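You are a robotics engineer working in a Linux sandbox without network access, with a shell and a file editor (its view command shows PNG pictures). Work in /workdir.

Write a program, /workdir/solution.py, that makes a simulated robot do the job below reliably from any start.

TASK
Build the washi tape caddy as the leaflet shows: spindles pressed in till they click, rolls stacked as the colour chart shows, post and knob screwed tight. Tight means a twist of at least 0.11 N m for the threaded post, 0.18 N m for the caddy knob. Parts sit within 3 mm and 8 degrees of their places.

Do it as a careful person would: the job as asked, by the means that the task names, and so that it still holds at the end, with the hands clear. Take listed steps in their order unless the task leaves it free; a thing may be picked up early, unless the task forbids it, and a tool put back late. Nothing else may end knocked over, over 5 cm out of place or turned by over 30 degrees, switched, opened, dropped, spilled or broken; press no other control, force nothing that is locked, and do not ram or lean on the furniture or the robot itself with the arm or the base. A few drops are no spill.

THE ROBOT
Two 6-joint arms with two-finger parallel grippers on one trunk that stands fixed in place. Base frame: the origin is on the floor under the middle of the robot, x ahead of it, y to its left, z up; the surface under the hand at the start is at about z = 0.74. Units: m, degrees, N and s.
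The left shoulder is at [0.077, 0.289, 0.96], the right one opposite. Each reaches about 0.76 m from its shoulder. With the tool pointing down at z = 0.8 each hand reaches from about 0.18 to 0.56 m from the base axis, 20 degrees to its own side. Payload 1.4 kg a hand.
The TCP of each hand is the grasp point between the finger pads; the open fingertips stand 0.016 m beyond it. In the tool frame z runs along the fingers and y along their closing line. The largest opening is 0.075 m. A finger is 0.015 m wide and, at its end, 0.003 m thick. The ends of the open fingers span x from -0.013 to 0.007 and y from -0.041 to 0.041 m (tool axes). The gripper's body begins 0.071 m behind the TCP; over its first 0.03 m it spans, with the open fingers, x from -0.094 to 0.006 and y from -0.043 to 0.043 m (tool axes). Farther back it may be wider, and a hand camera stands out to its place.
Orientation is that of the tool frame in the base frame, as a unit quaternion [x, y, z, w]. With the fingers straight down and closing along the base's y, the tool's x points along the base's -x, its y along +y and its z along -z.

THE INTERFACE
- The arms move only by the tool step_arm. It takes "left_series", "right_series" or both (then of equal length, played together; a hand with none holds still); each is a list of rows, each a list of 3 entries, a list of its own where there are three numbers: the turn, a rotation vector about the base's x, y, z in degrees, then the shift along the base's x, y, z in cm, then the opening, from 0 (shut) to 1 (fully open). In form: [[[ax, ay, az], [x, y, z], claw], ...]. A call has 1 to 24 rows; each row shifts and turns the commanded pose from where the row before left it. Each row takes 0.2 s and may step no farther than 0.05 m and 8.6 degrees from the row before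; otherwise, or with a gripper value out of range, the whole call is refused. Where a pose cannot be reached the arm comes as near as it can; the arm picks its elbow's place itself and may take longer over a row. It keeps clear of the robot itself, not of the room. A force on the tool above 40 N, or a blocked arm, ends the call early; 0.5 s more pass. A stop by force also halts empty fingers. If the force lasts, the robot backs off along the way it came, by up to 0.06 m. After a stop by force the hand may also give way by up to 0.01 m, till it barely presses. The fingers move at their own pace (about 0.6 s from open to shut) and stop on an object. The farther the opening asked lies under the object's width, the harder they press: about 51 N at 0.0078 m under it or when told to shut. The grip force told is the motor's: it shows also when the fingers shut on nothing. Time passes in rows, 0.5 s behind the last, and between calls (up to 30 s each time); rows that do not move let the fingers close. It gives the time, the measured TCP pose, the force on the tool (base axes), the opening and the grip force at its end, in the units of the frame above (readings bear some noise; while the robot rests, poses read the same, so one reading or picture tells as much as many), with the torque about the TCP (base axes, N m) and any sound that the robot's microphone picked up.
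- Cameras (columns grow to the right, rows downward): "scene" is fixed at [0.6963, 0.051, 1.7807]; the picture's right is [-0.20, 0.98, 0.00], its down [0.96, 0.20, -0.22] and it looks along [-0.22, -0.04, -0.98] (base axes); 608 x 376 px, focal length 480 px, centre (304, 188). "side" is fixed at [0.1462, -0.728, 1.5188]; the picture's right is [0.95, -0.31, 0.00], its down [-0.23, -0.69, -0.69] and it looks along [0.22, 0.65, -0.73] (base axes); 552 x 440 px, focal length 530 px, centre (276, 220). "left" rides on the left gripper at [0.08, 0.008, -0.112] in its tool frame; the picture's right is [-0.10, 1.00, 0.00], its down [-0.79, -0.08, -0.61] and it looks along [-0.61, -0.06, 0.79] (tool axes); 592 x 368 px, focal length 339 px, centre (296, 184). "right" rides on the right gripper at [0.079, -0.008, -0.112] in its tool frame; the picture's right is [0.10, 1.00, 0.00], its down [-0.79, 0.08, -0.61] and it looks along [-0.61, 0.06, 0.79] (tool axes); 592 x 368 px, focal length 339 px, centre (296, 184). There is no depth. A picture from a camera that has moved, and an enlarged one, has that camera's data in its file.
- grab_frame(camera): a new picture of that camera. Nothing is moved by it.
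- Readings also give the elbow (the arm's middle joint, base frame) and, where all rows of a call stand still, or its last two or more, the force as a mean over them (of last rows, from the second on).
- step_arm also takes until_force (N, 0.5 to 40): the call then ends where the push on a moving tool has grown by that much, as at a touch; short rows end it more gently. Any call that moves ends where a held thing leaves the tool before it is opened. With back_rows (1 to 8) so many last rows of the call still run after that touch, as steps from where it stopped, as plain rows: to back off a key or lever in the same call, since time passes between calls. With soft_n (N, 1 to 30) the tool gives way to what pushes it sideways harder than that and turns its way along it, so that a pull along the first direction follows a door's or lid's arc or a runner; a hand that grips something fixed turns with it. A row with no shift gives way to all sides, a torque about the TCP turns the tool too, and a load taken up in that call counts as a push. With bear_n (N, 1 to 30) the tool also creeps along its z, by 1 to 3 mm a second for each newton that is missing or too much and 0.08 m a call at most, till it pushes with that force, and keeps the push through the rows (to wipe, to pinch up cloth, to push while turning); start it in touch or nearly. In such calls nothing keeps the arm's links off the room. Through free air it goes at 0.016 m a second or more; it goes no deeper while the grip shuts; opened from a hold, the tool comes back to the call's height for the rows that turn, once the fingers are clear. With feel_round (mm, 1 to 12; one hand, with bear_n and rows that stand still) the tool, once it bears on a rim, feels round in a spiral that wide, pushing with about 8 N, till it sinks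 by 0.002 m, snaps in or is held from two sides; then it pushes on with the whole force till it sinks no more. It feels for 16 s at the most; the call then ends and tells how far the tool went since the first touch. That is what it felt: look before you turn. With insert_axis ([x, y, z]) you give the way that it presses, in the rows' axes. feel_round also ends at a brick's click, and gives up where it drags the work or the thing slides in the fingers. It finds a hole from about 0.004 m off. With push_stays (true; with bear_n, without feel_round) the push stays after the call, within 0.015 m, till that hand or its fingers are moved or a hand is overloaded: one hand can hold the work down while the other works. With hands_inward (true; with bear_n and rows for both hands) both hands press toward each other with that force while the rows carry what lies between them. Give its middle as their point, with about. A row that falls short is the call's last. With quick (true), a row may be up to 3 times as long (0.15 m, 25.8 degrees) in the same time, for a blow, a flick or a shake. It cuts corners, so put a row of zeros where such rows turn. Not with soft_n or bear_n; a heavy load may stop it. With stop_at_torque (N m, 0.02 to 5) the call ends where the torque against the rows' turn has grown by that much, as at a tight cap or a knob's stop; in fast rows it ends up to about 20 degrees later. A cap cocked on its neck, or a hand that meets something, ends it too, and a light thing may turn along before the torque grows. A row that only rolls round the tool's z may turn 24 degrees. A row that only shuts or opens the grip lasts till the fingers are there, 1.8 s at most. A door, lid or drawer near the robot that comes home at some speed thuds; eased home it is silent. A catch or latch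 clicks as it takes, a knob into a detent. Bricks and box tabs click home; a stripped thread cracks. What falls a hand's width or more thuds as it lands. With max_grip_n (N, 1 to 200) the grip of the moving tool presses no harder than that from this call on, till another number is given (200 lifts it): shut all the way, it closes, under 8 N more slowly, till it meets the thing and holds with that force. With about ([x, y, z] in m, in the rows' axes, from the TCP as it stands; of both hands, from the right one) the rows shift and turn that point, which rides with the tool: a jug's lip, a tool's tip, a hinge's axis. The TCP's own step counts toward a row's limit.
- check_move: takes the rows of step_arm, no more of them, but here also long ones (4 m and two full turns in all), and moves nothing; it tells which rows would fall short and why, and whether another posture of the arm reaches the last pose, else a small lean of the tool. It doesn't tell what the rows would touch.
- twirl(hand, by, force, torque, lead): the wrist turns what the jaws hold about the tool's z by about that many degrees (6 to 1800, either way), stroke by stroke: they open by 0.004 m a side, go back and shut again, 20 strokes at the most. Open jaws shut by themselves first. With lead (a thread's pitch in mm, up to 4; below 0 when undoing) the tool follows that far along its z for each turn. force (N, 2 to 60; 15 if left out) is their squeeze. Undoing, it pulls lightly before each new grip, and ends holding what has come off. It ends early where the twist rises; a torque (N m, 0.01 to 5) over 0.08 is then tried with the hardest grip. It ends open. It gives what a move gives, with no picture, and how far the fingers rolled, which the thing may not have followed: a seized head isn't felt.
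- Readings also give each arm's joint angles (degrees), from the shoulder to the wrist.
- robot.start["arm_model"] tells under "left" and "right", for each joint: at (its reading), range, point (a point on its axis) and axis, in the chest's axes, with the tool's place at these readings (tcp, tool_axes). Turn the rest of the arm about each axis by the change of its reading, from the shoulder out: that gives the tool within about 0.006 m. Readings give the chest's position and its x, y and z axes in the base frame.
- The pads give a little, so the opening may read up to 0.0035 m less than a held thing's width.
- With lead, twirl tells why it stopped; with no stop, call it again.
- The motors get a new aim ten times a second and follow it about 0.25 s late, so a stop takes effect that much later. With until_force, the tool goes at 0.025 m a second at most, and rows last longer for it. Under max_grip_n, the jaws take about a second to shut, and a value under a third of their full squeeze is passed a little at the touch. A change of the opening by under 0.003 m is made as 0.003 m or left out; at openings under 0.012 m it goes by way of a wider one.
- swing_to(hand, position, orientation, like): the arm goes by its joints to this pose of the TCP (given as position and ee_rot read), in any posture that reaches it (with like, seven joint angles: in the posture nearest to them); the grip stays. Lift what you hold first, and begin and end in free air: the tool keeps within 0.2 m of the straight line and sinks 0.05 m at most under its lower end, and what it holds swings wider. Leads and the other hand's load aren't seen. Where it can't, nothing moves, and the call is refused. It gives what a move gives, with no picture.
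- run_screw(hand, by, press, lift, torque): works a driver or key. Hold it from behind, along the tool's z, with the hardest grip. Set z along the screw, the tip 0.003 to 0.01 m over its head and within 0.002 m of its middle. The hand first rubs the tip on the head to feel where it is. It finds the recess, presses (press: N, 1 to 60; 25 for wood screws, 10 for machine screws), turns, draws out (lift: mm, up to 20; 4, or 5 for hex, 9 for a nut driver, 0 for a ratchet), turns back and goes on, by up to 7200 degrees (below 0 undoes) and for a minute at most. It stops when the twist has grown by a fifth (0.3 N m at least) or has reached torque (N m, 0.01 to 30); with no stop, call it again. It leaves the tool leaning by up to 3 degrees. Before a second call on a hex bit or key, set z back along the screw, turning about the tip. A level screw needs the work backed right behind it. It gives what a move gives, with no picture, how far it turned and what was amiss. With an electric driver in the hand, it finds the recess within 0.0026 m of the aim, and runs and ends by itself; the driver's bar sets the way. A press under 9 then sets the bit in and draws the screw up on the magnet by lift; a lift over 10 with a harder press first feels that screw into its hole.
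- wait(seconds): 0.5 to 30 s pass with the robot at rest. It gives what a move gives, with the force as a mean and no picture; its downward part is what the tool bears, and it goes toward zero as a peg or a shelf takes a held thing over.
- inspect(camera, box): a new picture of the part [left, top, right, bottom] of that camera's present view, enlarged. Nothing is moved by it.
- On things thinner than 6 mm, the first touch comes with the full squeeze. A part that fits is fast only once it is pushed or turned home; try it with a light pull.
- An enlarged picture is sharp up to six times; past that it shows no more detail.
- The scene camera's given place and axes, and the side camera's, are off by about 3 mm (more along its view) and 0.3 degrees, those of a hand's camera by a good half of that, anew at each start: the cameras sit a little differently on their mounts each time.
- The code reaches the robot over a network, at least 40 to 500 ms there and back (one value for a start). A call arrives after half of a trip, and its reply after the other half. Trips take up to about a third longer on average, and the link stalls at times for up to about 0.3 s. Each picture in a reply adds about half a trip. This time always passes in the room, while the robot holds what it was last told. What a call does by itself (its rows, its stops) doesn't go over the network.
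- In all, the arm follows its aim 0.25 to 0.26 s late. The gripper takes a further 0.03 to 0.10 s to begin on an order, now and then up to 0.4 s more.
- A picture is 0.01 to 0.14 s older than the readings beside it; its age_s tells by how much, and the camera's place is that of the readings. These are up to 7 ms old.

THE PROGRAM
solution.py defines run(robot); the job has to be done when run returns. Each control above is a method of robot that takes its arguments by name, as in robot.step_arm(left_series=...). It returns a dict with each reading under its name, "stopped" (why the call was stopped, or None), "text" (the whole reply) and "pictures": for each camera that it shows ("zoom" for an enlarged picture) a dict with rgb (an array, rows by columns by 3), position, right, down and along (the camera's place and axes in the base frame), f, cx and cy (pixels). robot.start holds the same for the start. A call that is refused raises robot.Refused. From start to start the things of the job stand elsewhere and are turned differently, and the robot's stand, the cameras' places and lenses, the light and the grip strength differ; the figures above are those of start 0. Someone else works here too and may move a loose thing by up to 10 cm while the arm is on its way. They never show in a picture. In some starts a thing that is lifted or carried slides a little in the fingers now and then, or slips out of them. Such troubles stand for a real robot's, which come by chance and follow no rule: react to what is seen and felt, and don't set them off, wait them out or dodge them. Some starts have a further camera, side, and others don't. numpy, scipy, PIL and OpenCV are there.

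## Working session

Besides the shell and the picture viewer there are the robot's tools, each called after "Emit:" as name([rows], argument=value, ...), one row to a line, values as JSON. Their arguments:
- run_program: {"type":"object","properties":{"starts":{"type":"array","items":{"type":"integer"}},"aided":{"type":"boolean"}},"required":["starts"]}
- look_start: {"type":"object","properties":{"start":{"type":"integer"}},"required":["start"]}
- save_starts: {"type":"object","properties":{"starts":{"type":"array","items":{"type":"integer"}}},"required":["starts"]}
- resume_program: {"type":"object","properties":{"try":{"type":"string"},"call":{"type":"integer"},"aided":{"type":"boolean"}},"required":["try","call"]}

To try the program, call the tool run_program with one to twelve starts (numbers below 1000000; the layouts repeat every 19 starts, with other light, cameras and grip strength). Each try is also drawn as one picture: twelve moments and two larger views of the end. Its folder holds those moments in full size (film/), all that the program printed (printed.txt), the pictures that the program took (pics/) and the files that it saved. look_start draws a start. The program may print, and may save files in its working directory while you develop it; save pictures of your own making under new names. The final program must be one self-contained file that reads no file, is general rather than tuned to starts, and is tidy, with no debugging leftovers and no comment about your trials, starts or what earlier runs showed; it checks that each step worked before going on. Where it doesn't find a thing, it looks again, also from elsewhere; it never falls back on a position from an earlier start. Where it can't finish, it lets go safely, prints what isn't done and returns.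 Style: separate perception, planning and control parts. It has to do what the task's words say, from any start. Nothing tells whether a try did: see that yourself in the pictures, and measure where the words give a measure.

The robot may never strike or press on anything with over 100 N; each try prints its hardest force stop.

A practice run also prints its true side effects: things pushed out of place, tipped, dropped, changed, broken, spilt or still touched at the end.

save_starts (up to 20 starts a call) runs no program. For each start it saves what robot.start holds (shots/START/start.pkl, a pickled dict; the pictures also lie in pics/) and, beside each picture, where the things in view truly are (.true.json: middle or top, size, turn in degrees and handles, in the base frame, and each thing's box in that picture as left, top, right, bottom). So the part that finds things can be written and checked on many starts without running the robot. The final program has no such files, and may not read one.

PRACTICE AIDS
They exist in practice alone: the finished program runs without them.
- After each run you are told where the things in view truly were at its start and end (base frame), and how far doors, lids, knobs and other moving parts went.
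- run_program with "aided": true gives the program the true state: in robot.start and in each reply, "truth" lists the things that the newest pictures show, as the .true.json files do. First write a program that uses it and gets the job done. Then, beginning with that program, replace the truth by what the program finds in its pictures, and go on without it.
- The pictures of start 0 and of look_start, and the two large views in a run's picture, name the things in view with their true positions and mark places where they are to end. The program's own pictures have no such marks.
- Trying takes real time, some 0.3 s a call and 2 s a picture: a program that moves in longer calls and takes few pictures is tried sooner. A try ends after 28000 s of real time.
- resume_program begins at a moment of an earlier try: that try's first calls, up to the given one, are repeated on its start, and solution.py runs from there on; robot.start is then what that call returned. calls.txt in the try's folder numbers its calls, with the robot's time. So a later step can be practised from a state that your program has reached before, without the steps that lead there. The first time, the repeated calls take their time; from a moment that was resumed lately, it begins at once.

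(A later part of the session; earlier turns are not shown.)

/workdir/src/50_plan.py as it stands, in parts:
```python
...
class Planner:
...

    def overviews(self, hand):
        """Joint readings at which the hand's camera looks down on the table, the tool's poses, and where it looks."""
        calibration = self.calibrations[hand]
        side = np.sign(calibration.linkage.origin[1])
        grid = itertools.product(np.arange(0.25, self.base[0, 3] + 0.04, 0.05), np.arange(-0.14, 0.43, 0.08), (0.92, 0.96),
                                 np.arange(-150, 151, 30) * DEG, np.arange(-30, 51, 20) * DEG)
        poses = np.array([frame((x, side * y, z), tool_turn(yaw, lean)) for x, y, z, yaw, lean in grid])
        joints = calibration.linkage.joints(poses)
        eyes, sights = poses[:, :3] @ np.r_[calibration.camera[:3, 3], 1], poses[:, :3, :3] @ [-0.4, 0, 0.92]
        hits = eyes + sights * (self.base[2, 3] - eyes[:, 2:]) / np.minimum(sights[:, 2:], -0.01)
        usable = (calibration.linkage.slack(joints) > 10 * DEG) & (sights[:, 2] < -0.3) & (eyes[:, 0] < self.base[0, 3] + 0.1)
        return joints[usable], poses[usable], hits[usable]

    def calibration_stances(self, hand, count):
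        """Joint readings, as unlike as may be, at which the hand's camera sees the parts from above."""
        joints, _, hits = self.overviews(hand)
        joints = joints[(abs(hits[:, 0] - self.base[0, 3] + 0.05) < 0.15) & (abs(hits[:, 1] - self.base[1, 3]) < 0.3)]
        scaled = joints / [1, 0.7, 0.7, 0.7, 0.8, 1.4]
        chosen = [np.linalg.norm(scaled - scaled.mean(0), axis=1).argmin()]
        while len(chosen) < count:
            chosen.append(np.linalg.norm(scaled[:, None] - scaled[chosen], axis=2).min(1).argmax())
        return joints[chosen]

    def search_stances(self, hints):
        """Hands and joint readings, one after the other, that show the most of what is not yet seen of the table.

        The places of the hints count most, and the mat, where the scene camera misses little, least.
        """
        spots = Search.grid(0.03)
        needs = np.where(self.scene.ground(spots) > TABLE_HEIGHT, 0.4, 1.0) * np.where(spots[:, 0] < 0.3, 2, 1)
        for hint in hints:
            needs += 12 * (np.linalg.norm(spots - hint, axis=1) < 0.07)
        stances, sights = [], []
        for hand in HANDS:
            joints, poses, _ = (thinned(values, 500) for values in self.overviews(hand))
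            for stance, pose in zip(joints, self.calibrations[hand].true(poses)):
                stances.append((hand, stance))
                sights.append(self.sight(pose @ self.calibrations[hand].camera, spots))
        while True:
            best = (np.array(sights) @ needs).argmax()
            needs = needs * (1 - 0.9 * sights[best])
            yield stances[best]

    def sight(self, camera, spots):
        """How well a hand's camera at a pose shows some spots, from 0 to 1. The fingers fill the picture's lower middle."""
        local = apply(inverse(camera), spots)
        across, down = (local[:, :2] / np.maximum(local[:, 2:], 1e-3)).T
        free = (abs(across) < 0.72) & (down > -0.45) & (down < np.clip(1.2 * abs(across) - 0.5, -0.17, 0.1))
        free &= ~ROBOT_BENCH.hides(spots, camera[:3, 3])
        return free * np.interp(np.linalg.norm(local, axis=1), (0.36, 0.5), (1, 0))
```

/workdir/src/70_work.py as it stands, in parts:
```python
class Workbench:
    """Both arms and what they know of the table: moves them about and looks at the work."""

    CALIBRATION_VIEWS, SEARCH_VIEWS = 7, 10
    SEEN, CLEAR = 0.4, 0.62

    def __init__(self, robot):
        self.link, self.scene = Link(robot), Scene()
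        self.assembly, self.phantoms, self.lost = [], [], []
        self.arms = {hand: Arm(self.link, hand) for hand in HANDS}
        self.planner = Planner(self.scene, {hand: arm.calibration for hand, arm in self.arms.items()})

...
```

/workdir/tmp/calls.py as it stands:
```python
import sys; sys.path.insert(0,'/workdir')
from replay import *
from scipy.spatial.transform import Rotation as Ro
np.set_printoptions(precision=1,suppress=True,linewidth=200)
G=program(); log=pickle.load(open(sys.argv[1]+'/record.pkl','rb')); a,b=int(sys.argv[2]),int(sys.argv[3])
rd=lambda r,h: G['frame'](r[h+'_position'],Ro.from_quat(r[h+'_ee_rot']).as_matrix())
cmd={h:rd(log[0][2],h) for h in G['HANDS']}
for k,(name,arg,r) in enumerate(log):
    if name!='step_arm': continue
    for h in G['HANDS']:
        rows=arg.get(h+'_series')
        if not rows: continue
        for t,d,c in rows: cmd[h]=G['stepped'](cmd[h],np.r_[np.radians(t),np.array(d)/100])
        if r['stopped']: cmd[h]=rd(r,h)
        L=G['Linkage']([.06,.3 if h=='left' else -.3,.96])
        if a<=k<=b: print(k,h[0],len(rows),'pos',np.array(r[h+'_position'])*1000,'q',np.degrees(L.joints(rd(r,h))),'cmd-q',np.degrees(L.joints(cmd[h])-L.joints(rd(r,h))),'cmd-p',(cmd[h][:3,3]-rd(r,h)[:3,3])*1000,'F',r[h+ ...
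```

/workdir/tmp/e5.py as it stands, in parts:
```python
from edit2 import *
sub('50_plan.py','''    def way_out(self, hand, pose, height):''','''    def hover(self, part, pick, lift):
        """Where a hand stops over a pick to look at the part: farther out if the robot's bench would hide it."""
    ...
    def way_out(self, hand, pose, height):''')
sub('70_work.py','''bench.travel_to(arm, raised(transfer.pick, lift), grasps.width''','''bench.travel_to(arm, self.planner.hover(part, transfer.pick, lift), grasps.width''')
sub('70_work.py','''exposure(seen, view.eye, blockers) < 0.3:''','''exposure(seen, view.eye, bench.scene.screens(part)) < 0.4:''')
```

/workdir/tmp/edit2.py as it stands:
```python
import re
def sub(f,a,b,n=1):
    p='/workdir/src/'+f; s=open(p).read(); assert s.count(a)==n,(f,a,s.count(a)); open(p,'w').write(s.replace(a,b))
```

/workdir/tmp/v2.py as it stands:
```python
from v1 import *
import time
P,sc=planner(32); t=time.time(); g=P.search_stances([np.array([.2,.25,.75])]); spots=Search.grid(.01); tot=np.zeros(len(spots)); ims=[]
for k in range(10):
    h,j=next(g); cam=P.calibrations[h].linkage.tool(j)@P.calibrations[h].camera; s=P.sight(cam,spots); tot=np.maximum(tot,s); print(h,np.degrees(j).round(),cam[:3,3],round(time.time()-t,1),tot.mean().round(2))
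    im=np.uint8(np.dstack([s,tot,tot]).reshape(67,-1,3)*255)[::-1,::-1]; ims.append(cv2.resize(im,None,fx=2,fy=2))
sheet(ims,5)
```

View /workdir/tmp/o.png

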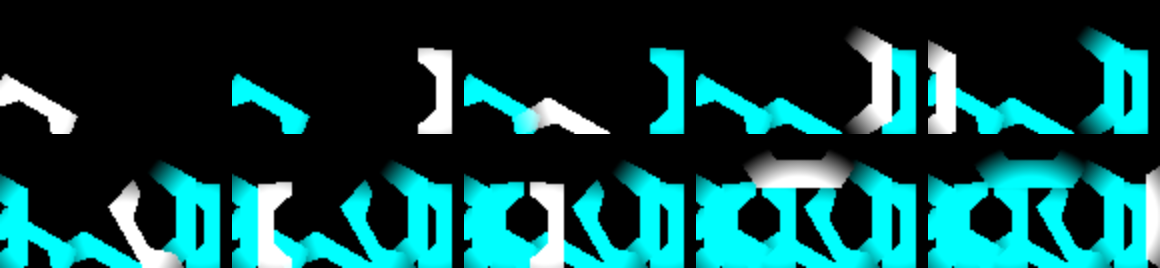

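```bash
cd /workdir && cat > tmp/e6.py <<'E'
from edit2 import *
sub('50_plan.py','def overviews(self, hand):','def overviews(self, hand, heights):')
sub('50_plan.py','np.arange(-0.14, 0.43, 0.08), (0.92, 0.96),','np.arange(-0.14, 0.43, 0.08), heights,')
sub('50_plan.py','joints, _, hits = self.overviews(hand)','joints, _, hits = self.overviews(hand, (0.92, 0.96))')
sub('50_plan.py','for values in self.overviews(hand))','for values in self.overviews(hand, (0.96, 1.02)))')
sub('50_plan.py','(0.36, 0.5), (1, 0))','(0.42, 0.52), (1, 0))')
sub('70_work.py','SEARCH_VIEWS = 7, 10','SEARCH_VIEWS = 7, 12')
E
cd tmp && python e6.py && cd .. && python tmp/v2.py | tail -3; timeout 400 python mock.py x_3.py 9 4 | cut -c1-250; ./build.sh x_3.py; cp -r src tmp/src_018
```

```text
right [-18.  20.  88.  75.   9.  71.] [ 0.4  -0.28  1.08] 0.8 0.5
left [  5.  16.  94.  72. -10. -85.] [0.4  0.2  1.08] 0.8 0.55
right [ 13.  -6. 114.  70.  10. -77.] [ 0.3  -0.36  1.06] 0.8 0.6
right spindle: the right spindle is not found
red roll: the red roll is not found
The caddy is built.
t 860.2 exceptions 0
calls 536 cpu 32
9 sim 860 pics 207 calls 329 ['[164] MISHAP the right spindle is not found', '[265] MISHAP the red roll is not found'] 20 relays 1
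The caddy is built.
t 862.6 exceptions 0
calls 541 cpu 57
4 sim 863 pics 203 calls 338 [] 18 relays 1
```

Emit:
run_program(starts=[31,35,47,51,52,56,46,53,40,38,45,43], aided=false)

```text
start 31: the program ran to its end; ended at 1236 s after 650 calls; force stops 0; side effects: none; picture: runs/018_start31/film.png
truly, at the start (base frame, m): black washi roll middle [0.596, 0.286, 0.756], turned -64.0 degrees; brown washi roll middle [0.297, -0.194, 0.747], turned 137.0 degrees; grey washi roll middle [0.325, -0.444, 0.747], turned 168.0 degrees; white washi roll middle [0.465, -0.35, 0.756], turned -129.0 degrees; red washi roll middle [0.497, 0.091, 0.756], turned -170.0 degrees; orange washi roll middle [0.353, 0.143, 0.756], turned -116.0 degrees; yellow washi roll middle [0.392, 0.22, 0.756], turned -26.0 degrees; pink washi roll middle [0.299, -0.087, 0.747], turned 109.0 degrees; purple washi roll middle [0.297, -0.315, 0.747], turned 151.0 degrees; blue washi roll middle [0.567, -0.429, 0.756], turned 29.0 degrees; teal washi roll middle [0.343, 0.059, 0.754], turned -22.0 degrees; green washi roll middle [0.562, 0.143, 0.756], turned 95.0 degrees; three-armed plate middle [0.589, -0.32, 0.761], turned -90.0 degrees; threaded post middle [0.61, -0.205, 0.79], turned 90.0 degrees; spindle middle [0.449, 0.27, 0.76], turned 33.0 degrees; spindle middle [0.529, 0.034, 0.76], turned -75.0 degrees
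truly, at the end (base frame, m): black washi roll middle [0.586, -0.064, 0.774], turned 65.0 degrees; brown washi roll middle [0.586, -0.063, 0.789], turned 56.0 degrees; grey washi roll middle [0.585, -0.064, 0.804], turned -82.0 degrees; white washi roll middle [0.584, -0.066, 0.819], turned -69.0 degrees; red washi roll middle [0.519, -0.027, 0.774], turned 132.0 degrees; orange washi roll middle [0.519, -0.027, 0.789], turned -54.0 degrees; yellow washi roll middle [0.519, -0.026, 0.804], turned -66.0 degrees; pink washi roll middle [0.519, -0.026, 0.819], turned 28.0 degrees; purple washi roll middle [0.52, -0.103, 0.774], turned 10.0 degrees; blue washi roll middle [0.52, -0.103, 0.789], turned -152.0 degrees; teal washi roll middle [0.52, -0.104, 0.804], turned -91.0 degrees; green washi roll middle [0.52, -0.105, 0.819], turned 34.0 degrees; three-armed plate middle [0.552, -0.065, 0.837], turned -90.0 degrees; threaded post middle [0.54, -0.065, 0.808], turned 110.0 degrees; spindle middle [0.518, -0.026, 0.799], turned 89.0 degrees; spindle middle [0.518, -0.104, 0.799], turned -162.0 degrees
The caddy is built.
t 1235.9 exceptions 0
calls 650 cpu 209

start 35: the program ran to its end; ended at 1429 s after 638 calls; force stops 0; side effects: none; picture: runs/018_start35/film.png
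truly, at the start (base frame, m): black washi roll middle [0.479, 0.286, 0.756], turned 143.0 degrees; brown washi roll middle [0.36, -0.333, 0.756], turned -88.0 degrees; grey washi roll middle [0.437, -0.307, 0.756], turned 130.0 degrees; white washi roll middle [0.44, -0.421, 0.756], turned 166.0 degrees; red washi roll middle [0.418, 0.104, 0.756], turned -85.0 degrees; orange washi roll middle [0.303, 0.296, 0.753], turned 45.0 degrees; yellow washi roll middle [0.38, 0.226, 0.756], turned 113.0 degrees; pink washi roll middle [0.247, -0.183, 0.747], turned 102.0 degrees; purple washi roll middle [0.319, -0.419, 0.756], turned -100.0 degrees; blue washi roll middle [0.262, -0.342, 0.747], turned -129.0 degrees; teal washi roll middle [0.25, 0.205, 0.747], turned 20.0 degrees; green washi roll middle [0.251, 0.049, 0.747], turned 86.0 degrees; three-armed plate middle [0.539, -0.32, 0.761], turned -90.0 degrees; threaded post middle [0.56, -0.205, 0.79], turned 90.0 degrees; spindle middle [0.565, 0.262, 0.76], turned 164.0 degrees; spindle middle [0.518, 0.13, 0.76], turned 74.0 degrees
truly, at the end (base frame, m): black washi roll middle [0.54, -0.075, 0.774], turned -157.0 degrees; brown washi roll middle [0.541, -0.073, 0.789], turned -98.0 degrees; grey washi roll middle [0.542, -0.074, 0.804], turned 128.0 degrees; white washi roll middle [0.542, -0.075, 0.819], turned 126.0 degrees; red washi roll middle [0.473, -0.034, 0.774], turned -177.0 degrees; orange washi roll middle [0.475, -0.034, 0.789], turned 86.0 degrees; yellow washi roll middle [0.475, -0.034, 0.804], turned -69.0 degrees; pink washi roll middle [0.475, -0.034, 0.819], turned -69.0 degrees; purple washi roll middle [0.474, -0.111, 0.774], turned 135.0 degrees; blue washi roll middle [0.474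, -0.112, 0.789], turned 91.0 degrees; teal washi roll middle [0.474, -0.112, 0.804], turned 40.0 degrees; green washi roll middle [0.474, -0.113, 0.819], turned -80.0 degrees; three-armed plate middle [0.507, -0.074, 0.837], turned -91.0 degrees; threaded post middle [0.495, -0.074, 0.808], turned 110.0 degrees; spindle middle [0.473, -0.035, 0.799], turned 58.0 degrees; spindle middle [0.472, -0.112, 0.799], turned 159.0 degrees
grey roll: the grey roll is not where it was
The caddy is built.
t 1428.3 exceptions 0
calls 638 cpu 185

start 47: the program ran to its end; ended at 1485 s after 671 calls; force stops 0; side effects: none; picture: runs/018_start47/film.png
truly, at the start (base frame, m): black washi roll middle [0.511, 0.31, 0.756], turned -40.0 degrees; brown washi roll middle [0.201, 0.092, 0.747], turned 104.0 degrees; grey washi roll middle [0.214, -0.074, 0.747], turned 79.0 degrees; white washi roll middle [0.323, -0.378, 0.756], turned -101.0 degrees; red washi roll middle [0.231, 0.308, 0.752], turned -88.0 degrees; orange washi roll middle [0.295, 0.188, 0.756], turned -35.0 degrees; yellow washi roll middle [0.431, 0.244, 0.756], turned -50.0 degrees; pink washi roll middle [0.191, -0.267, 0.747], turned 139.0 degrees; purple washi roll middle [0.336, -0.261, 0.756], turned 152.0 degrees; blue washi roll middle [0.18, -0.175, 0.747], turned -8.0 degrees; teal washi roll middle [0.327, 0.091, 0.756], turned -54.0 degrees; green washi roll middle [0.423, 0.139, 0.756], turned -163.0 degrees; three-armed plate middle [0.489, -0.27, 0.761], turned -90.0 degrees; threaded post middle [0.51, -0.155, 0.79], turned 90.0 degrees; spindle middle [0.436, 0.419, 0.752], turned 93.0 degrees; spindle middle [0.234, 0.198, 0.757], turned 142.0 degrees
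truly, at the end (base frame, m): black washi roll middle [0.497, -0.027, 0.774], turned -7.0 degrees; brown washi roll middle [0.499, -0.027, 0.789], turned -170.0 degrees; grey washi roll middle [0.499, -0.027, 0.804], turned -9.0 degrees; white washi roll middle [0.498, -0.026, 0.819], turned -9.0 degrees; red washi roll middle [0.43, 0.008, 0.774], turned -14.0 degrees; orange washi roll middle [0.43, 0.008, 0.789], turned 9.0 degrees; yellow washi roll middle [0.429, 0.008, 0.804], turned 14.0 degrees; pink washi roll middle [0.429, 0.009, 0.819], turned 78.0 degrees; purple washi roll middle [0.433, -0.068, 0.774], turned 126.0 degrees; blue washi roll middle [0.433, -0.068, 0.789], turned -76.0 degrees; teal washi roll middle [0.434, -0.069, 0.804], turned 75.0 degrees; green washi roll middle [0.433, -0.068, 0.819], turned 137.0 degrees; three-armed plate middle [0.464, -0.029, 0.837], turned -87.0 degrees; threaded post middle [0.453, -0.03, 0.808], turned 114.0 degrees; spindle middle [0.428, 0.008, 0.799], turned 57.0 degrees; spindle middle [0.432, -0.07, 0.799], turned -65.0 degrees
red roll: no hand can get at the red roll
blue roll: the right hand has met something
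The caddy is built.
t 1484.6 exceptions 0
calls 671 cpu 235

start 51: the program ran to its end; ended at 1562 s after 752 calls; force stops 1, the hardest at 40 N; side effects: none; picture: runs/018_start51/film.png
truly, at the start (base frame, m): black washi roll middle [0.481, 0.362, 0.756], turned -93.0 degrees; brown washi roll middle [0.19, -0.177, 0.747], turned -70.0 degrees; grey washi roll middle [0.191, -0.101, 0.747], turned 67.0 degrees; white washi roll middle [0.321, -0.285, 0.756], turned -85.0 degrees; red washi roll middle [0.187, 0.174, 0.747], turned 66.0 degrees; orange washi roll middle [0.333, 0.149, 0.756], turned -56.0 degrees; yellow washi roll middle [0.417, 0.369, 0.756], turned -13.0 degrees; pink washi roll middle [0.38, -0.175, 0.756], turned 78.0 degrees; purple washi roll middle [0.449, -0.094, 0.756], turned -130.0 degrees; blue washi roll middle [0.244, -0.248, 0.755], turned 24.0 degrees; teal washi roll middle [0.19, 0.105, 0.747], turned 35.0 degrees; green washi roll middle [0.193, 0.39, 0.747], turned -26.0 degrees; three-armed plate middle [0.489, -0.22, 0.761], turned -90.0 degrees; threaded post middle [0.51, -0.105, 0.79], turned 90.0 degrees; spindle middle [0.34, 0.301, 0.76], turned 36.0 degrees; spindle middle [0.208, 0.264, 0.751], turned 67.0 degrees
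truly, at the end (base frame, m): black washi roll middle [0.484, 0.037, 0.774], turned -115.0 degrees; brown washi roll middle [0.483, 0.037, 0.789], turned -12.0 degrees; grey washi roll middle [0.483, 0.037, 0.804], turned 132.0 degrees; white washi roll middle [0.483, 0.039, 0.819], turned -79.0 degrees; red washi roll middle [0.418, 0.077, 0.774], turned 154.0 degrees; orange washi roll middle [0.417, 0.077, 0.789], turned -7.0 degrees; yellow washi roll middle [0.418, 0.077, 0.804], turned 36.0 degrees; pink washi roll middle [0.418, 0.077, 0.819], turned 117.0 degrees; purple washi roll middle [0.414, 0.001, 0.774], turned -133.0 degrees; blue washi roll middle [0.416, -0.001, 0.789], turned 21.0 degrees; teal washi roll middle [0.415, 0.001, 0.804], turned -16.0 degrees; green washi roll middle [0.416, 0.001, 0.819], turned 57.0 degrees; three-armed plate middle [0.45, 0.038, 0.837], turned -91.0 degrees; threaded post middle [0.438, 0.038, 0.808], turned 109.0 degrees; spindle middle [0.483, 0.037, 0.799], turned 122.0 degrees; spindle middle [0.416, 0.078, 0.799], turned 152.0 degrees
left spindle: the spindle does not go on
blue roll: the right arm was stopped: stopped in row 1 (right hand): the force on the tool passed its limit at 40 N (the readings are from after the stop); the commanded pose is now the measured one
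The caddy is built.
t 1561.9 exceptions 0
calls 752 cpu 245

start 52: the program ran to its end; ended at 1248 s after 618 calls; force stops 0; side effects: none; picture: runs/018_start52/film.png
truly, at the start (base frame, m): black washi roll middle [0.369, 0.204, 0.756], turned 66.0 degrees; brown washi roll middle [0.5, -0.325, 0.756], turned -82.0 degrees; grey washi roll middle [0.507, -0.238, 0.756], turned 157.0 degrees; white washi roll middle [0.421, -0.47, 0.756], turned 149.0 degrees; red washi roll middle [0.559, 0.126, 0.756], turned -163.0 degrees; orange washi roll middle [0.482, 0.018, 0.756], turned -95.0 degrees; yellow washi roll middle [0.532, 0.205, 0.756], turned 10.0 degrees; pink washi roll middle [0.292, -0.201, 0.747], turned 137.0 degrees; purple washi roll middle [0.287, -0.463, 0.747], turned 8.0 degrees; blue washi roll middle [0.308, -0.38, 0.747], turned -74.0 degrees; teal washi roll middle [0.297, -0.105, 0.747], turned 114.0 degrees; green washi roll middle [0.307, 0.034, 0.747], turned -51.0 degrees; three-armed plate middle [0.589, -0.37, 0.761], turned -90.0 degrees; threaded post middle [0.61, -0.255, 0.79], turned 90.0 degrees; spindle middle [0.629, 0.224, 0.76], turned -19.0 degrees; spindle middle [0.404, 0.031, 0.76], turned -4.0 degrees
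truly, at the end (base frame, m): black washi roll middle [0.584, -0.117, 0.774], turned 11.0 degrees; brown washi roll middle [0.584, -0.118, 0.789], turned -66.0 degrees; grey washi roll middle [0.582, -0.119, 0.804], turned 153.0 degrees; white washi roll middle [0.581, -0.117, 0.819], turned -136.0 degrees; red washi roll middle [0.518, -0.077, 0.774], turned 164.0 degrees; orange washi roll middle [0.519, -0.076, 0.789], turned -122.0 degrees; yellow washi roll middle [0.517, -0.075, 0.804], turned -45.0 degrees; pink washi roll middle [0.519, -0.074, 0.819], turned 93.0 degrees; purple washi roll middle [0.514, -0.152, 0.774], turned 24.0 degrees; blue washi roll middle [0.514, -0.152, 0.789], turned -69.0 degrees; teal washi roll middle [0.514, -0.153, 0.804], turned -80.0 degrees; green washi roll middle [0.514, -0.152, 0.819], turned 105.0 degrees; three-armed plate middle [0.549, -0.115, 0.837], turned -94.0 degrees; threaded post middle [0.537, -0.115, 0.808], turned 107.0 degrees; spindle middle [0.512, -0.153, 0.799], turned 179.0 degrees; spindle middle [0.582, -0.118, 0.799], turned -127.0 degrees
The caddy is built.
t 1248.2 exceptions 0
calls 618 cpu 186

start 56: the program ran to its end; ended at 886 s after 527 calls; force stops 0; side effects: none; picture: runs/018_start56/film.png
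truly, at the start (base frame, m): black washi roll middle [0.26, 0.278, 0.756], turned 107.0 degrees; brown washi roll middle [0.423, -0.198, 0.756], turned -159.0 degrees; grey washi roll middle [0.26, -0.44, 0.753], turned 30.0 degrees; white washi roll middle [0.399, -0.378, 0.756], turned 76.0 degrees; red washi roll middle [0.202, 0.089, 0.747], turned -7.0 degrees; orange washi roll middle [0.431, 0.134, 0.756], turned 135.0 degrees; yellow washi roll middle [0.436, 0.234, 0.756], turned -67.0 degrees; pink washi roll middle [0.333, -0.182, 0.756], turned -114.0 degrees; purple washi roll middle [0.217, -0.259, 0.747], turned -124.0 degrees; blue washi roll middle [0.321, -0.261, 0.756], turned 100.0 degrees; teal washi roll middle [0.201, 0.189, 0.747], turned 45.0 degrees; green washi roll middle [0.31, 0.063, 0.756], turned 3.0 degrees; three-armed plate middle [0.489, -0.32, 0.761], turned -90.0 degrees; threaded post middle [0.51, -0.205, 0.79], turned 90.0 degrees; spindle middle [0.355, 0.275, 0.76], turned -115.0 degrees; spindle middle [0.452, 0.066, 0.76], turned -80.0 degrees
truly, at the end (base frame, m): black washi roll middle [0.484, -0.071, 0.774], turned -136.0 degrees; brown washi roll middle [0.484, -0.071, 0.789], turned -142.0 degrees; grey washi roll middle [0.486, -0.069, 0.804], turned 149.0 degrees; white washi roll middle [0.485, -0.068, 0.819], turned -15.0 degrees; red washi roll middle [0.417, -0.029, 0.774], turned 31.0 degrees; orange washi roll middle [0.418, -0.031, 0.789], turned 153.0 degrees; yellow washi roll middle [0.421, -0.029, 0.804], turned -19.0 degrees; pink washi roll middle [0.42, -0.029, 0.819], turned -177.0 degrees; purple washi roll middle [0.417, -0.105, 0.774], turned -175.0 degrees; blue washi roll middle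 [0.416, -0.107, 0.789], turned 19.0 degrees; teal washi roll middle [0.417, -0.106, 0.804], turned -135.0 degrees; green washi roll middle [0.417, -0.107, 0.819], turned -77.0 degrees; three-armed plate middle [0.437, -0.076, 0.853], turned -95.0 degrees; threaded post middle [0.44, -0.068, 0.808], turned 109.0 degrees; spindle middle [0.416, -0.107, 0.8], turned -120.0 degrees; spindle middle [0.485, -0.07, 0.799], turned -26.0 degrees
knob: the right arm was stopped: stopped in row 4 (right hand): the arm was blocked (forearm on something outside); the commanded pose is now the measured one
knob: the base is not found
knob: the base is not found
knob: the base is not found
knob: the base is not found
knob: the base is not found
knob: the base is not found
knob: the base is not found
knob: the base is not found
Stopped: the knob has failed 9 times.
Not done: knob.
t None exceptions 0
calls 527 cpu 182

start 46: the program ran to its end; ended at 1202 s after 661 calls; force stops 1, the hardest at 40 N; side effects: none; picture: runs/018_start46/film.png
truly, at the start (base frame, m): black washi roll middle [0.665, 0.294, 0.755], turned -124.0 degrees; brown washi roll middle [0.535, -0.198, 0.756], turned 149.0 degrees; grey washi roll middle [0.358, -0.277, 0.747], turned 175.0 degrees; white washi roll middle [0.484, -0.427, 0.756], turned -7.0 degrees; red washi roll middle [0.587, 0.064, 0.756], turned -165.0 degrees; orange washi roll middle [0.363, -0.036, 0.747], turned 7.0 degrees; yellow washi roll middle [0.488, 0.282, 0.756], turned -24.0 degrees; pink washi roll middle [0.362, -0.124, 0.747], turned 134.0 degrees; purple washi roll middle [0.467, -0.222, 0.756], turned -159.0 degrees; blue washi roll middle [0.386, -0.35, 0.753], turned -99.0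 degrees; teal washi roll middle [0.507, 0.049, 0.756], turned 149.0 degrees; green washi roll middle [0.344, 0.042, 0.747], turned -49.0 degrees; three-armed plate middle [0.639, -0.32, 0.761], turned -90.0 degrees; threaded post middle [0.66, -0.205, 0.79], turned 90.0 degrees; spindle middle [0.547, 0.223, 0.76], turned -2.0 degrees; spindle middle [0.572, 0.16, 0.76], turned -133.0 degrees
truly, at the end (base frame, m): black washi roll middle [0.627, -0.062, 0.774], turned -144.0 degrees; brown washi roll middle [0.627, -0.064, 0.789], turned 114.0 degrees; grey washi roll middle [0.627, -0.064, 0.804], turned 114.0 degrees; white washi roll middle [0.626, -0.063, 0.819], turned -38.0 degrees; red washi roll middle [0.561, -0.023, 0.774], turned 123.0 degrees; orange washi roll middle [0.561, -0.021, 0.789], turned -36.0 degrees; yellow washi roll middle [0.561, -0.023, 0.804], turned 25.0 degrees; pink washi roll middle [0.561, -0.023, 0.819], turned 113.0 degrees; purple washi roll middle [0.559, -0.099, 0.774], turned -141.0 degrees; blue washi roll middle [0.559, -0.1, 0.789], turned -81.0 degrees; teal washi roll middle [0.559, -0.099, 0.804], turned -152.0 degrees; green washi roll middle [0.558, -0.1, 0.819], turned -11.0 degrees; three-armed plate middle [0.592, -0.063, 0.837], turned -92.0 degrees; threaded post middle [0.581, -0.062, 0.808], turned 98.0 degrees; spindle middle [0.558, -0.1, 0.799], turned 120.0 degrees; spindle middle [0.56, -0.022, 0.799], turned 138.0 degrees
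black roll: the black roll is not where it was
The caddy is built.
t 1201.6 exceptions 0
calls 661 cpu 187

start 53: the program ran to its end; ended at 1246 s after 621 calls; force stops 0; side effects: none; picture: runs/018_start53/film.png
truly, at the start (base frame, m): black washi roll middle [0.272, 0.456, 0.752], turned -107.0 degrees; brown washi roll middle [0.387, -0.122, 0.756], turned 46.0 degrees; grey washi roll middle [0.487, -0.271, 0.756], turned 5.0 degrees; white washi roll middle [0.384, -0.274, 0.756], turned 18.0 degrees; red washi roll middle [0.202, 0.172, 0.747], turned -19.0 degrees; orange washi roll middle [0.434, 0.277, 0.756], turned -164.0 degrees; yellow washi roll middle [0.45, 0.452, 0.753], turned 130.0 degrees; pink washi roll middle [0.207, -0.185, 0.747], turned 6.0 degrees; purple washi roll middle [0.205, -0.01, 0.747], turned 40.0 degrees; blue washi roll middle [0.271, -0.072, 0.756], turned 172.0 degrees; teal washi roll middle [0.192, 0.095, 0.747], turned 76.0 degrees; green washi roll middle [0.32, 0.296, 0.756], turned 87.0 degrees; three-armed plate middle [0.489, -0.17, 0.761], turned -90.0 degrees; threaded post middle [0.51, -0.055, 0.79], turned 90.0 degrees; spindle middle [0.51, 0.35, 0.793], turned 90.0 degrees; spindle middle [0.26, 0.271, 0.76], turned 42.0 degrees
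truly, at the end (base frame, m): black washi roll middle [0.488, 0.096, 0.774], turned 137.0 degrees; brown washi roll middle [0.487, 0.097, 0.789], turned 79.0 degrees; grey washi roll middle [0.487, 0.098, 0.804], turned 78.0 degrees; white washi roll middle [0.487, 0.097, 0.819], turned 111.0 degrees; red washi roll middle [0.42, 0.131, 0.774], turned 34.0 degrees; orange washi roll middle [0.419, 0.132, 0.789], turned -131.0 degrees; yellow washi roll middle [0.418, 0.13, 0.804], turned -58.0 degrees; pink washi roll middle [0.419, 0.132, 0.819], turned 38.0 degrees; purple washi roll middle [0.421, 0.054, 0.774], turned -129.0 degrees; blue washi roll middle [0.422, 0.055, 0.789], turned 144.0 degrees; teal washi roll middle [0.422, 0.055, 0.804], turned -61.0 degrees; green washi roll middle [0.421, 0.055, 0.819], turned 119.0 degrees; three-armed plate middle [0.454, 0.094, 0.837], turned -87.0 degrees; threaded post middle [0.443, 0.094, 0.808], turned 134.0 degrees; spindle middle [0.488, 0.096, 0.799], turned -28.0 degrees; spindle middle [0.422, 0.054, 0.799], turned 139.0 degrees
The caddy is built.
t 1245.6 exceptions 0
calls 621 cpu 180

start 40: the program ran to its end; ended at 1757 s after 842 calls; force stops 0; side effects: none; picture: runs/018_start40/film.png
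truly, at the start (base frame, m): black washi roll middle [0.625, 0.343, 0.747], turned 148.0 degrees; brown washi roll middle [0.519, -0.207, 0.756], turned 114.0 degrees; grey washi roll middle [0.533, -0.289, 0.756], turned -27.0 degrees; white washi roll middle [0.572, -0.382, 0.756], turned 54.0 degrees; red washi roll middle [0.388, 0.286, 0.747], turned -56.0 degrees; orange washi roll middle [0.44, 0.173, 0.753], turned 159.0 degrees; yellow washi roll middle [0.477, 0.301, 0.753], turned 76.0 degrees; pink washi roll middle [0.441, -0.185, 0.754], turned -129.0 degrees; purple washi roll middle [0.396, -0.301, 0.747], turned 157.0 degrees; blue washi roll middle [0.407, -0.394, 0.747], turned -111.0 degrees; teal washi roll middle [0.394, -0.039, 0.747], turned -156.0 degrees; green washi roll middle [0.659, 0.058, 0.756], turned 98.0 degrees; three-armed plate middle [0.689, -0.32, 0.761], turned -90.0 degrees; threaded post middle [0.71, -0.205, 0.79], turned 90.0 degrees; spindle middle [0.481, 0.229, 0.76], turned 120.0 degrees; spindle middle [0.498, 0.15, 0.76], turned -38.0 degrees
truly, at the end (base frame, m): black washi roll middle [0.703, -0.09, 0.774], turned 116.0 degrees; brown washi roll middle [0.702, -0.09, 0.789], turned 145.0 degrees; grey washi roll middle [0.702, -0.092, 0.804], turned 4.0 degrees; white washi roll middle [0.702, -0.091, 0.819], turned 33.0 degrees; red washi roll middle [0.645, -0.04, 0.774], turned -110.0 degrees; orange washi roll middle [0.643, -0.04, 0.789], turned -109.0 degrees; yellow washi roll middle [0.643, -0.041, 0.804], turned -43.0 degrees; pink washi roll middle [0.642, -0.041, 0.819], turned -149.0 degrees; purple washi roll middle [0.629, -0.117, 0.774], turned -123.0 degrees; blue washi roll middle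 [0.629, -0.117, 0.789], turned -69.0 degrees; teal washi roll middle [0.629, -0.118, 0.804], turned 165.0 degrees; green washi roll middle [0.63, -0.117, 0.819], turned 178.0 degrees; three-armed plate middle [0.67, -0.086, 0.837], turned -100.0 degrees; threaded post middle [0.66, -0.084, 0.808], turned 111.0 degrees; spindle middle [0.631, -0.118, 0.799], turned 128.0 degrees; spindle middle [0.644, -0.042, 0.799], turned 87.0 degrees
back spindle: the spindle is not where it was
right spindle: the spindle sits badly in the hand
The caddy is built.
t 1756.7 exceptions 0
calls 842 cpu 259

start 38: the program ran to its end; ended at 1420 s after 727 calls; force stops 2, the hardest at 40 N; side effects: none; picture: runs/018_start38/film.png
truly, at the start (base frame, m): black washi roll middle [0.438, 0.281, 0.756], turned 133.0 degrees; brown washi roll middle [0.303, -0.131, 0.747], turned -73.0 degrees; grey washi roll middle [0.496, -0.311, 0.756], turned -29.0 degrees; white washi roll middle [0.477, -0.446, 0.752], turned 140.0 degrees; red washi roll middle [0.293, 0.229, 0.747], turned -82.0 degrees; orange washi roll middle [0.419, 0.069, 0.756], turned -58.0 degrees; yellow washi roll middle [0.564, 0.243, 0.756], turned -114.0 degrees; pink washi roll middle [0.549, -0.189, 0.756], turned 125.0 degrees; purple washi roll middle [0.395, -0.348, 0.756], turned -98.0 degrees; blue washi roll middle [0.391, -0.416, 0.756], turned 116.0 degrees; teal washi roll middle [0.304, -0.038, 0.747], turned -8.0 degrees; green washi roll middle [0.295, 0.15, 0.747], turned 109.0 degrees; three-armed plate middle [0.589, -0.32, 0.761], turned -90.0 degrees; threaded post middle [0.61, -0.205, 0.79], turned 90.0 degrees; spindle middle [0.506, 0.318, 0.751],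 turned 95.0 degrees; spindle middle [0.492, 0.038, 0.761], turned -104.0 degrees
truly, at the end (base frame, m): black washi roll middle [0.582, -0.057, 0.774], turned -166.0 degrees; grey washi roll middle [0.585, -0.059, 0.804], turned -48.0 degrees; white washi roll middle [0.582, -0.058, 0.819], turned -141.0 degrees; red washi roll middle [0.514, -0.021, 0.774], turned 179.0 degrees; orange washi roll middle [0.516, -0.022, 0.789], turned -87.0 degrees; yellow washi roll middle [0.516, -0.02, 0.804], turned -172.0 degrees; pink washi roll middle [0.516, -0.021, 0.819], turned 116.0 degrees; purple washi roll middle [0.518, -0.098, 0.774], turned -96.0 degrees; teal washi roll middle [0.518, -0.098, 0.804], turned -69.0 degrees; green washi roll middle [0.518, -0.098, 0.819], turned 70.0 degrees; three-armed plate middle [0.55, -0.059, 0.837], turned -88.0 degrees; threaded post middle [0.538, -0.06, 0.808], turned 111.0 degrees; spindle middle [0.514, -0.021, 0.799], turned -21.0 degrees; spindle middle [0.517, -0.099, 0.799], turned -66.0 degrees; spindle middle [0.583, -0.058, 0.799], turned 115.0 degrees; caddy knob middle [0.538, -0.06, 0.859], turned -6.0 degrees
left spindle: the spindle is not seen in the hand
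The caddy is built.
t 1419.6 exceptions 0
calls 727 cpu 224

start 45: the program ran to its end; ended at 1174 s after 645 calls; force stops 0; side effects: none; picture: runs/018_start45/film.png
truly, at the start (base frame, m): black washi roll middle [0.551, 0.43, 0.756], turned -37.0 degrees; brown washi roll middle [0.338, -0.266, 0.753], turned -9.0 degrees; grey washi roll middle [0.292, -0.203, 0.747], turned 107.0 degrees; white washi roll middle [0.468, -0.269, 0.756], turned 101.0 degrees; red washi roll middle [0.532, 0.324, 0.756], turned 170.0 degrees; orange washi roll middle [0.298, 0.034, 0.747], turned -67.0 degrees; yellow washi roll middle [0.391, 0.408, 0.756], turned 174.0 degrees; pink washi roll middle [0.46, -0.048, 0.756], turned 119.0 degrees; purple washi roll middle [0.46, -0.172, 0.756], turned -89.0 degrees; blue washi roll middle [0.38, -0.169, 0.756], turned -8.0 degrees; teal washi roll middle [0.297, 0.146, 0.747], turned -132.0 degrees; green washi roll middle [0.301, 0.374, 0.747], turned 19.0 degrees; three-armed plate middle [0.589, -0.17, 0.761], turned -90.0 degrees; threaded post middle [0.61, -0.055, 0.79], turned 90.0 degrees; spindle middle [0.617, 0.42, 0.76], turned -136.0 degrees; spindle middle [0.309, 0.279, 0.751], turned -33.0 degrees
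truly, at the end (base frame, m): black washi roll middle [0.592, 0.09, 0.774], turned -73.0 degrees; brown washi roll middle [0.594, 0.088, 0.789], turned 158.0 degrees; grey washi roll middle [0.593, 0.088, 0.804], turned 163.0 degrees; white washi roll middle [0.593, 0.088, 0.819], turned 146.0 degrees; red washi roll middle [0.524, 0.119, 0.774], turned -15.0 degrees; orange washi roll middle [0.524, 0.12, 0.789], turned 139.0 degrees; yellow washi roll middle [0.524, 0.119, 0.804], turned -59.0 degrees; pink washi roll middle [0.524, 0.12, 0.819], turned 146.0 degrees; purple washi roll middle [0.532, 0.045, 0.774], turned -3.0 degrees; blue washi roll middle [0.532, 0.044, 0.789], turned 94.0 degrees; teal washi roll middle [0.531, 0.043, 0.804], turned -47.0 degrees; green washi roll middle [0.531, 0.042, 0.819], turned -96.0 degrees; three-armed plate middle [0.56, 0.086, 0.837], turned -84.0 degrees; threaded post middle [0.549, 0.085, 0.808], turned 116.0 degrees; spindle middle [0.523, 0.121, 0.799], turned 18.0 degrees; spindle middle [0.594, 0.09, 0.799], turned 112.0 degrees
blue roll: the blue roll is not where it was
The caddy is built.
t 1174.0 exceptions 0
calls 645 cpu 175

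start 43: the program ran to its end; ended at 1376 s after 781 calls; force stops 0; side effects: none; picture: runs/018_start43/film.png
truly, at the start (base frame, m): black washi roll middle [0.35, 0.481, 0.747], turned -33.0 degrees; brown washi roll middle [0.431, 0.207, 0.756], turned 177.0 degrees; grey washi roll middle [0.281, -0.278, 0.756], turned 110.0 degrees; white washi roll middle [0.371, -0.233, 0.756], turned 132.0 degrees; red washi roll middle [0.21, 0.222, 0.747], turned -177.0 degrees; orange washi roll middle [0.186, 0.335, 0.747], turned 177.0 degrees; yellow washi roll middle [0.432, 0.391, 0.756], turned 93.0 degrees; pink washi roll middle [0.339, -0.047, 0.756], turned 131.0 degrees; purple washi roll middle [0.193, 0.141, 0.747], turned -158.0 degrees; blue washi roll middle [0.19, -0.158, 0.747], turned 61.0 degrees; teal washi roll middle [0.351, 0.217, 0.756], turned 82.0 degrees; green washi roll middle [0.287, 0.3, 0.756], turned -80.0 degrees; three-armed plate middle [0.489, -0.17, 0.761], turned -90.0 degrees; threaded post middle [0.51, -0.055, 0.79], turned 90.0 degrees; spindle middle [0.502, 0.394, 0.76], turned 10.0 degrees; spindle middle [0.51, 0.285, 0.793], turned 90.0 degrees
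truly, at the end (base frame, m): black washi roll middle [0.475, 0.078, 0.774], turned -116.0 degrees; brown washi roll middle [0.474, 0.078, 0.789], turned 92.0 degrees; grey washi roll middle [0.475, 0.076, 0.804], turned 45.0 degrees; white washi roll middle [0.474, 0.076, 0.819], turned 157.0 degrees; red washi roll middle [0.412, 0.119, 0.774], turned -142.0 degrees; orange washi roll middle [0.41, 0.119, 0.789], turned -88.0 degrees; yellow washi roll middle [0.412, 0.12, 0.804], turned 78.0 degrees; pink washi roll middle [0.411, 0.119, 0.819], turned -13.0 degrees; purple washi roll middle [0.407, 0.042, 0.774], turned 48.0 degrees; blue washi roll middle [0.406, 0.044, 0.789], turned -69.0 degrees; teal washi roll middle [0.405, 0.045, 0.804], turned 88.0 degrees; green washi roll middle [0.406, 0.042, 0.819], turned -76.0 degrees; three-armed plate middle [0.441, 0.079, 0.837], turned -94.0 degrees; threaded post middle [0.43, 0.08, 0.808], turned 106.0 degrees; spindle middle [0.405, 0.043, 0.799], turned 93.0 degrees; spindle middle [0.475, 0.077, 0.799], turned -24.0 degrees
blue roll: the base is not where it was
plate: the plate does not go on
The caddy is built.
t 1375.6 exceptions 0
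calls 781 cpu 258
```

```bash
cd /workdir; awk '/STEP green/{p=1} p' runs/018_start56/notes.txt | cut -c1-210 | sed 's/ sd=\[[^]]*\]//' | head -70; python tmp/calls.py runs/018_start56 488 500 | cut -c1-260
```

```text
[454] STEP green roll 754.4
[457] pick green roll right 1.499 sup=0.97/149 d=[ 0.    0.24 -0.    2.7   1.64 -1.46]
[459] shut 0.0389 10.8 [-0.19  0.06  0.16  0.84 -0.62 -0.05]
[461]   anchor left sup=0.71/643 d=[-0.31  0.23  0.49  3.78 -5.02  1.05]
[461] place 0.6798 lean 7.008e-15
[463]   follow sup=0.68/1227 d=[ 0.   -0.   -0.02 -0.05 -0.02 -0.  ]
[464]   anchor right sup=0.74/813 d=[-0.08  0.09 -0.16  4.27 -1.24 -0.67]
[464]   held sup=0.84/235 d=[ 0.34 -0.22  0.19  0.06  0.05  0.99] near 10.62 10.58 0.2039
[466]   follow sup=0.69/1173 d=[ 0.   -0.    0.04  0.02  0.2  -0.  ]
[467]   anchor right sup=0.76/777 d=[-0.06  0.07  0.11 -0.18  0.37 -0.3 ]
[467]   held sup=0.86/236 d=[-0.13 -0.   -0.05  0.01 -0.16 -0.25] near 10.87 10.75 0.02665
[467] peck 0 before [ -0.63   0.72  -0.69   4.11   0.29 -28.24] after [ 0.    0.    0.    0.15  1.12 -5.27] aside [0. 0.] [0.5, -0.9, 1.8]
[468] slid [-0.16  0.33 -0.4   0.44  0.74 -0.05] [-0.9, -0.5, 3.8]
[471]   follow sup=0.67/1170 d=[ 0.   -0.   -0.15  0.73 -1.27  0.01]
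[472]   anchor right sup=0.73/810 d=[ 0.    0.09  0.09 -1.14  0.23  0.35]
[472]   seated sup=0.85/255 d=[  0.06   0.08   0.02  -0.28   1.14 -10.43] [-0.29  1.15  0.07]
[472] CKPT 16 cpu 126.6
[472] STEP plate 784.4
[474] pick plate right 0.9039 sup=0.91/129 d=[-0.19 -0.29 -0.15  3.74 -2.22 -1.95]
[478] shut 0.0315 30.2 [ 0.01 -0.19  0.06  0.7  -0.33  0.5 ]
[480]   follow sup=0.67/1286 d=[ 0.   -0.    0.09 -0.17  0.06  0.01]
[480] place 0.6865 lean 20
[482]   follow sup=0.66/1286 d=[ 0.   -0.   -0.04 -0.05  0.22 -0.  ]
[483]   anchor right sup=0.70/108 d=[-0.41 -0.03  0.05  4.68 -2.61  0.67]
[483]   held sup=0.76/477 d=[-0.2  -0.01 -0.15 -0.58 -0.22  1.76] wide 13.18 13.36 0.2627
[483] align [ -0.43  -0.03   0.16   6.7   -0.76 -18.42]
[485]   follow sup=0.69/1213 d=[ 0.   -0.    0.    0.02  0.07  0.  ]
[486]   anchor right sup=0.68/78 d=[-0.12  0.02  0.05 -0.02  0.56  0.19]
[486]   held sup=0.72/467 d=[-0.22  0.07 -0.08 -0.06 -0.08 -0.03] wide 12.33 12.41 0.08853
[488]   follow sup=0.69/1106 d=[ 0.   -0.   -0.01 -0.04  0.11  0.  ]
[489]   anchor right sup=0.71/84 d=[ 0.03 -0.06 -0.44  0.23 -0.34 -0.39]
[489]   held sup=0.73/479 d=[ 0.23  5.95 -0.05  0.08  0.04  0.58] wide 0.9083 12.61 8.228
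[489] peck 0 before [-0.11 -0.09  0.45  0.55 -0.04 -0.56] after [ 0.    0.    0.    1.19 -0.2  -0.  ] aside [0. 0.] [-0.2, -0.2, 3.1]
[491]   follow sup=0.68/1111 d=[ 0.   -0.   -0.02  0.05  0.12 -0.  ]
[492]   anchor right sup=0.76/129 d=[ 0.02  0.13  0.37 -0.75  1.82 -0.51]
[492]   held sup=0.72/493 d=[ 0.2   3.66  0.05 -0.01 -0.02  0.31] wide 2.284 12.71 4.276
[492] peck 1 before [-0.1  -5.76 -0.61 -1.19  0.2   3.5 ] after [ 0.    0.    0.    0.15 -1.48  0.15] aside [-0.  0.] [0.0, 0.0, 5.3]
[494]   follow sup=0.68/1100 d=[ 0.   -0.    0.01 -0.06 -0.04 -0.  ]
[495]   anchor right sup=0.68/178 d=[-0.23 -0.78 -0.97  1.73 -0.36  1.02]
[495]   held sup=0.63/498 d=[-0.25  0.25 -0.27  0.   -0.12  0.02] near 10.79 10.48 0.1487
[495] peck 2 before [ 0.38 -3.73  0.04 -0.15  1.48  3.35] after [ 0.    0.    0.   -0.39  0.63 -6.44] aside [ 0. -0.] [1.4, 0.9, 0.9]
[497]   follow sup=0.68/1017 d=[ 0.   -0.    0.01 -0.06  0.1  -0.  ]
[498]   anchor right sup=0.71/204 d=[ 0.27  0.55  0.86 -0.22  0.88 -0.41]
[498]   held sup=0.71/479 d=[ 0.32 -0.    0.42  0.45  0.14 -0.27] near 12.16 11.92 0.1932
[498] peck 2 before [ 0.18 -1.22 -1.13  0.39 -0.63  1.94] after [ 0.    0.    0.   -0.85  0.22 -6.12] aside [ 0. -0.] [-0.6, 0.0, 1.5]
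[499] slid [-0.83  0.56  0.24  0.29 -0.17  0.09] [-3.9, -3.1, 2.6]
[502]   follow sup=0.68/1048 d=[ 0.   -0.   -0.07  0.02  0.07 -0.  ]
[503]   anchor right sup=0.66/76 d=[-0.16  0.01  0.3   0.64 -1.47  0.28]
[503]   seated sup=0.80/450 d=[ 0.19 -0.07  0.02 -0.35  0.57 -7.75] [-0.35  0.59  0.25]
[503] CKPT 17 cpu 137.6
[503] STEP knob 822.5
   [504] None ['the right forearm leant on something, up to 15 N', 'heard: pop']
[505] pick knob right 6.085 sup=0.80/81 d=[ 0.03  0.01 -0.    0.39 -0.21 -2.37]
   [506] stopped in row 4 (right hand): the arm was blocked (forearm on something outside); the commanded pose is now the measured one ['the right forearm leant on something, up to 46 N', 'hardest press of base
   [507] None ['the right forearm leant on something, up to 18 N', 'heard: pop', 'hardest press of base, trunk or arm so far: 45 N', 'stops so far: 1']
[507] MISHAP the right arm was stopped: stopped in row 4 (right hand): the arm was blocked (forearm on something outside); the commanded pose is now the measured one
[507] STEP knob 833.6
   [508] None ['the right forearm leant on something, up to 9 N', 'hardest press of base, trunk or arm so far: 45 N', 'stops so far: 1']
   [509] None ['hardest press of base, trunk or arm so far: 45 N', 'stops so far: 1']
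   [510] None ['hardest press of base, trunk or arm so far: 45 N', 'stops so far: 1']
   [511] None ['hardest press of base, trunk or arm so far: 45 N', 'stops so far: 1']
[512]   follow sup=0.31/1116 d=[ 0.   -0.   -1.97 -9.18 -6.37  0.  ]
[513]   follow sup=0.36/1117 d=[ 0.   -0.   -2.16 -9.4  -6.31  0.  ]
[513] MISHAP the base is not found
[513] STEP knob 846.9
[514]   follow sup=0.31/1117 d=[ 0.   -0.   -2.09 -9.12 -6.34  0.  ]
[515]   follow sup=0.36/1117 d=[ 0.   -0.   -2.14 -9.46 -6.34  0.  ]
[515] MISHAP the base is not found
[515] STEP knob 846.9
[516]   follow sup=0.31/1116 d=[ 0.   -0.   -2.02 -9.16 -6.4   0.  ]
490 r 8 pos [469.1 -72.4 856.9] q [ 30.85  36.85  84.31  38.51 -13.03  32.49] cmd-q [-0.14  0.14  0.64 -1.31  0.01 -0.12] cmd-p [ 1.96 -0.24 -3.24] F [0.0, 0.0, 5.3] w 0.0315  []
493 r 8 pos [468.3 -70.5 852.6] q [ 31.71  34.65  89.82  31.98 -14.68  32.18] cmd-q [ 0.12  0.2  -0.16 -0.26 -0.51  0.18] cmd-p [ 1.62  0.54 -0.28] F [1.4, 0.9, 0.9] w 0.0315  []
496 r 7 pos [467.6 -70.7 845.1] q [ 32.05  35.03  91.14  30.21 -15.75  33.  ] cmd-q [-0.04 -0.18  0.43 -1.12 -0.31 -0.07] cmd-p [2.7  0.16 0.55] F [-0.6, 0.0, 1.5] w 0.0315  []
499 r 2 pos [468.7 -71.1 842.9] q [ 31.91  35.74  90.37  30.7  -15.54  32.48] cmd-q [-0.07 -0.18  0.71 -1.47 -0.01 -0.02] cmd-p [ 2.26  0.65 -0.61] F [-3.9, -3.1, 2.6] w 0.0315  []
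500 r 1 pos [470.8 -70.3 843. ] q [ 31.79  35.89  90.18  30.35 -15.34  32.46] cmd-q [ 0.05 -0.33  0.9  -1.12 -0.21  0.  ] cmd-p [ 0.16 -0.15 -0.71] F [-0.3, 1.5, 1.8] w 0.0385  []
```

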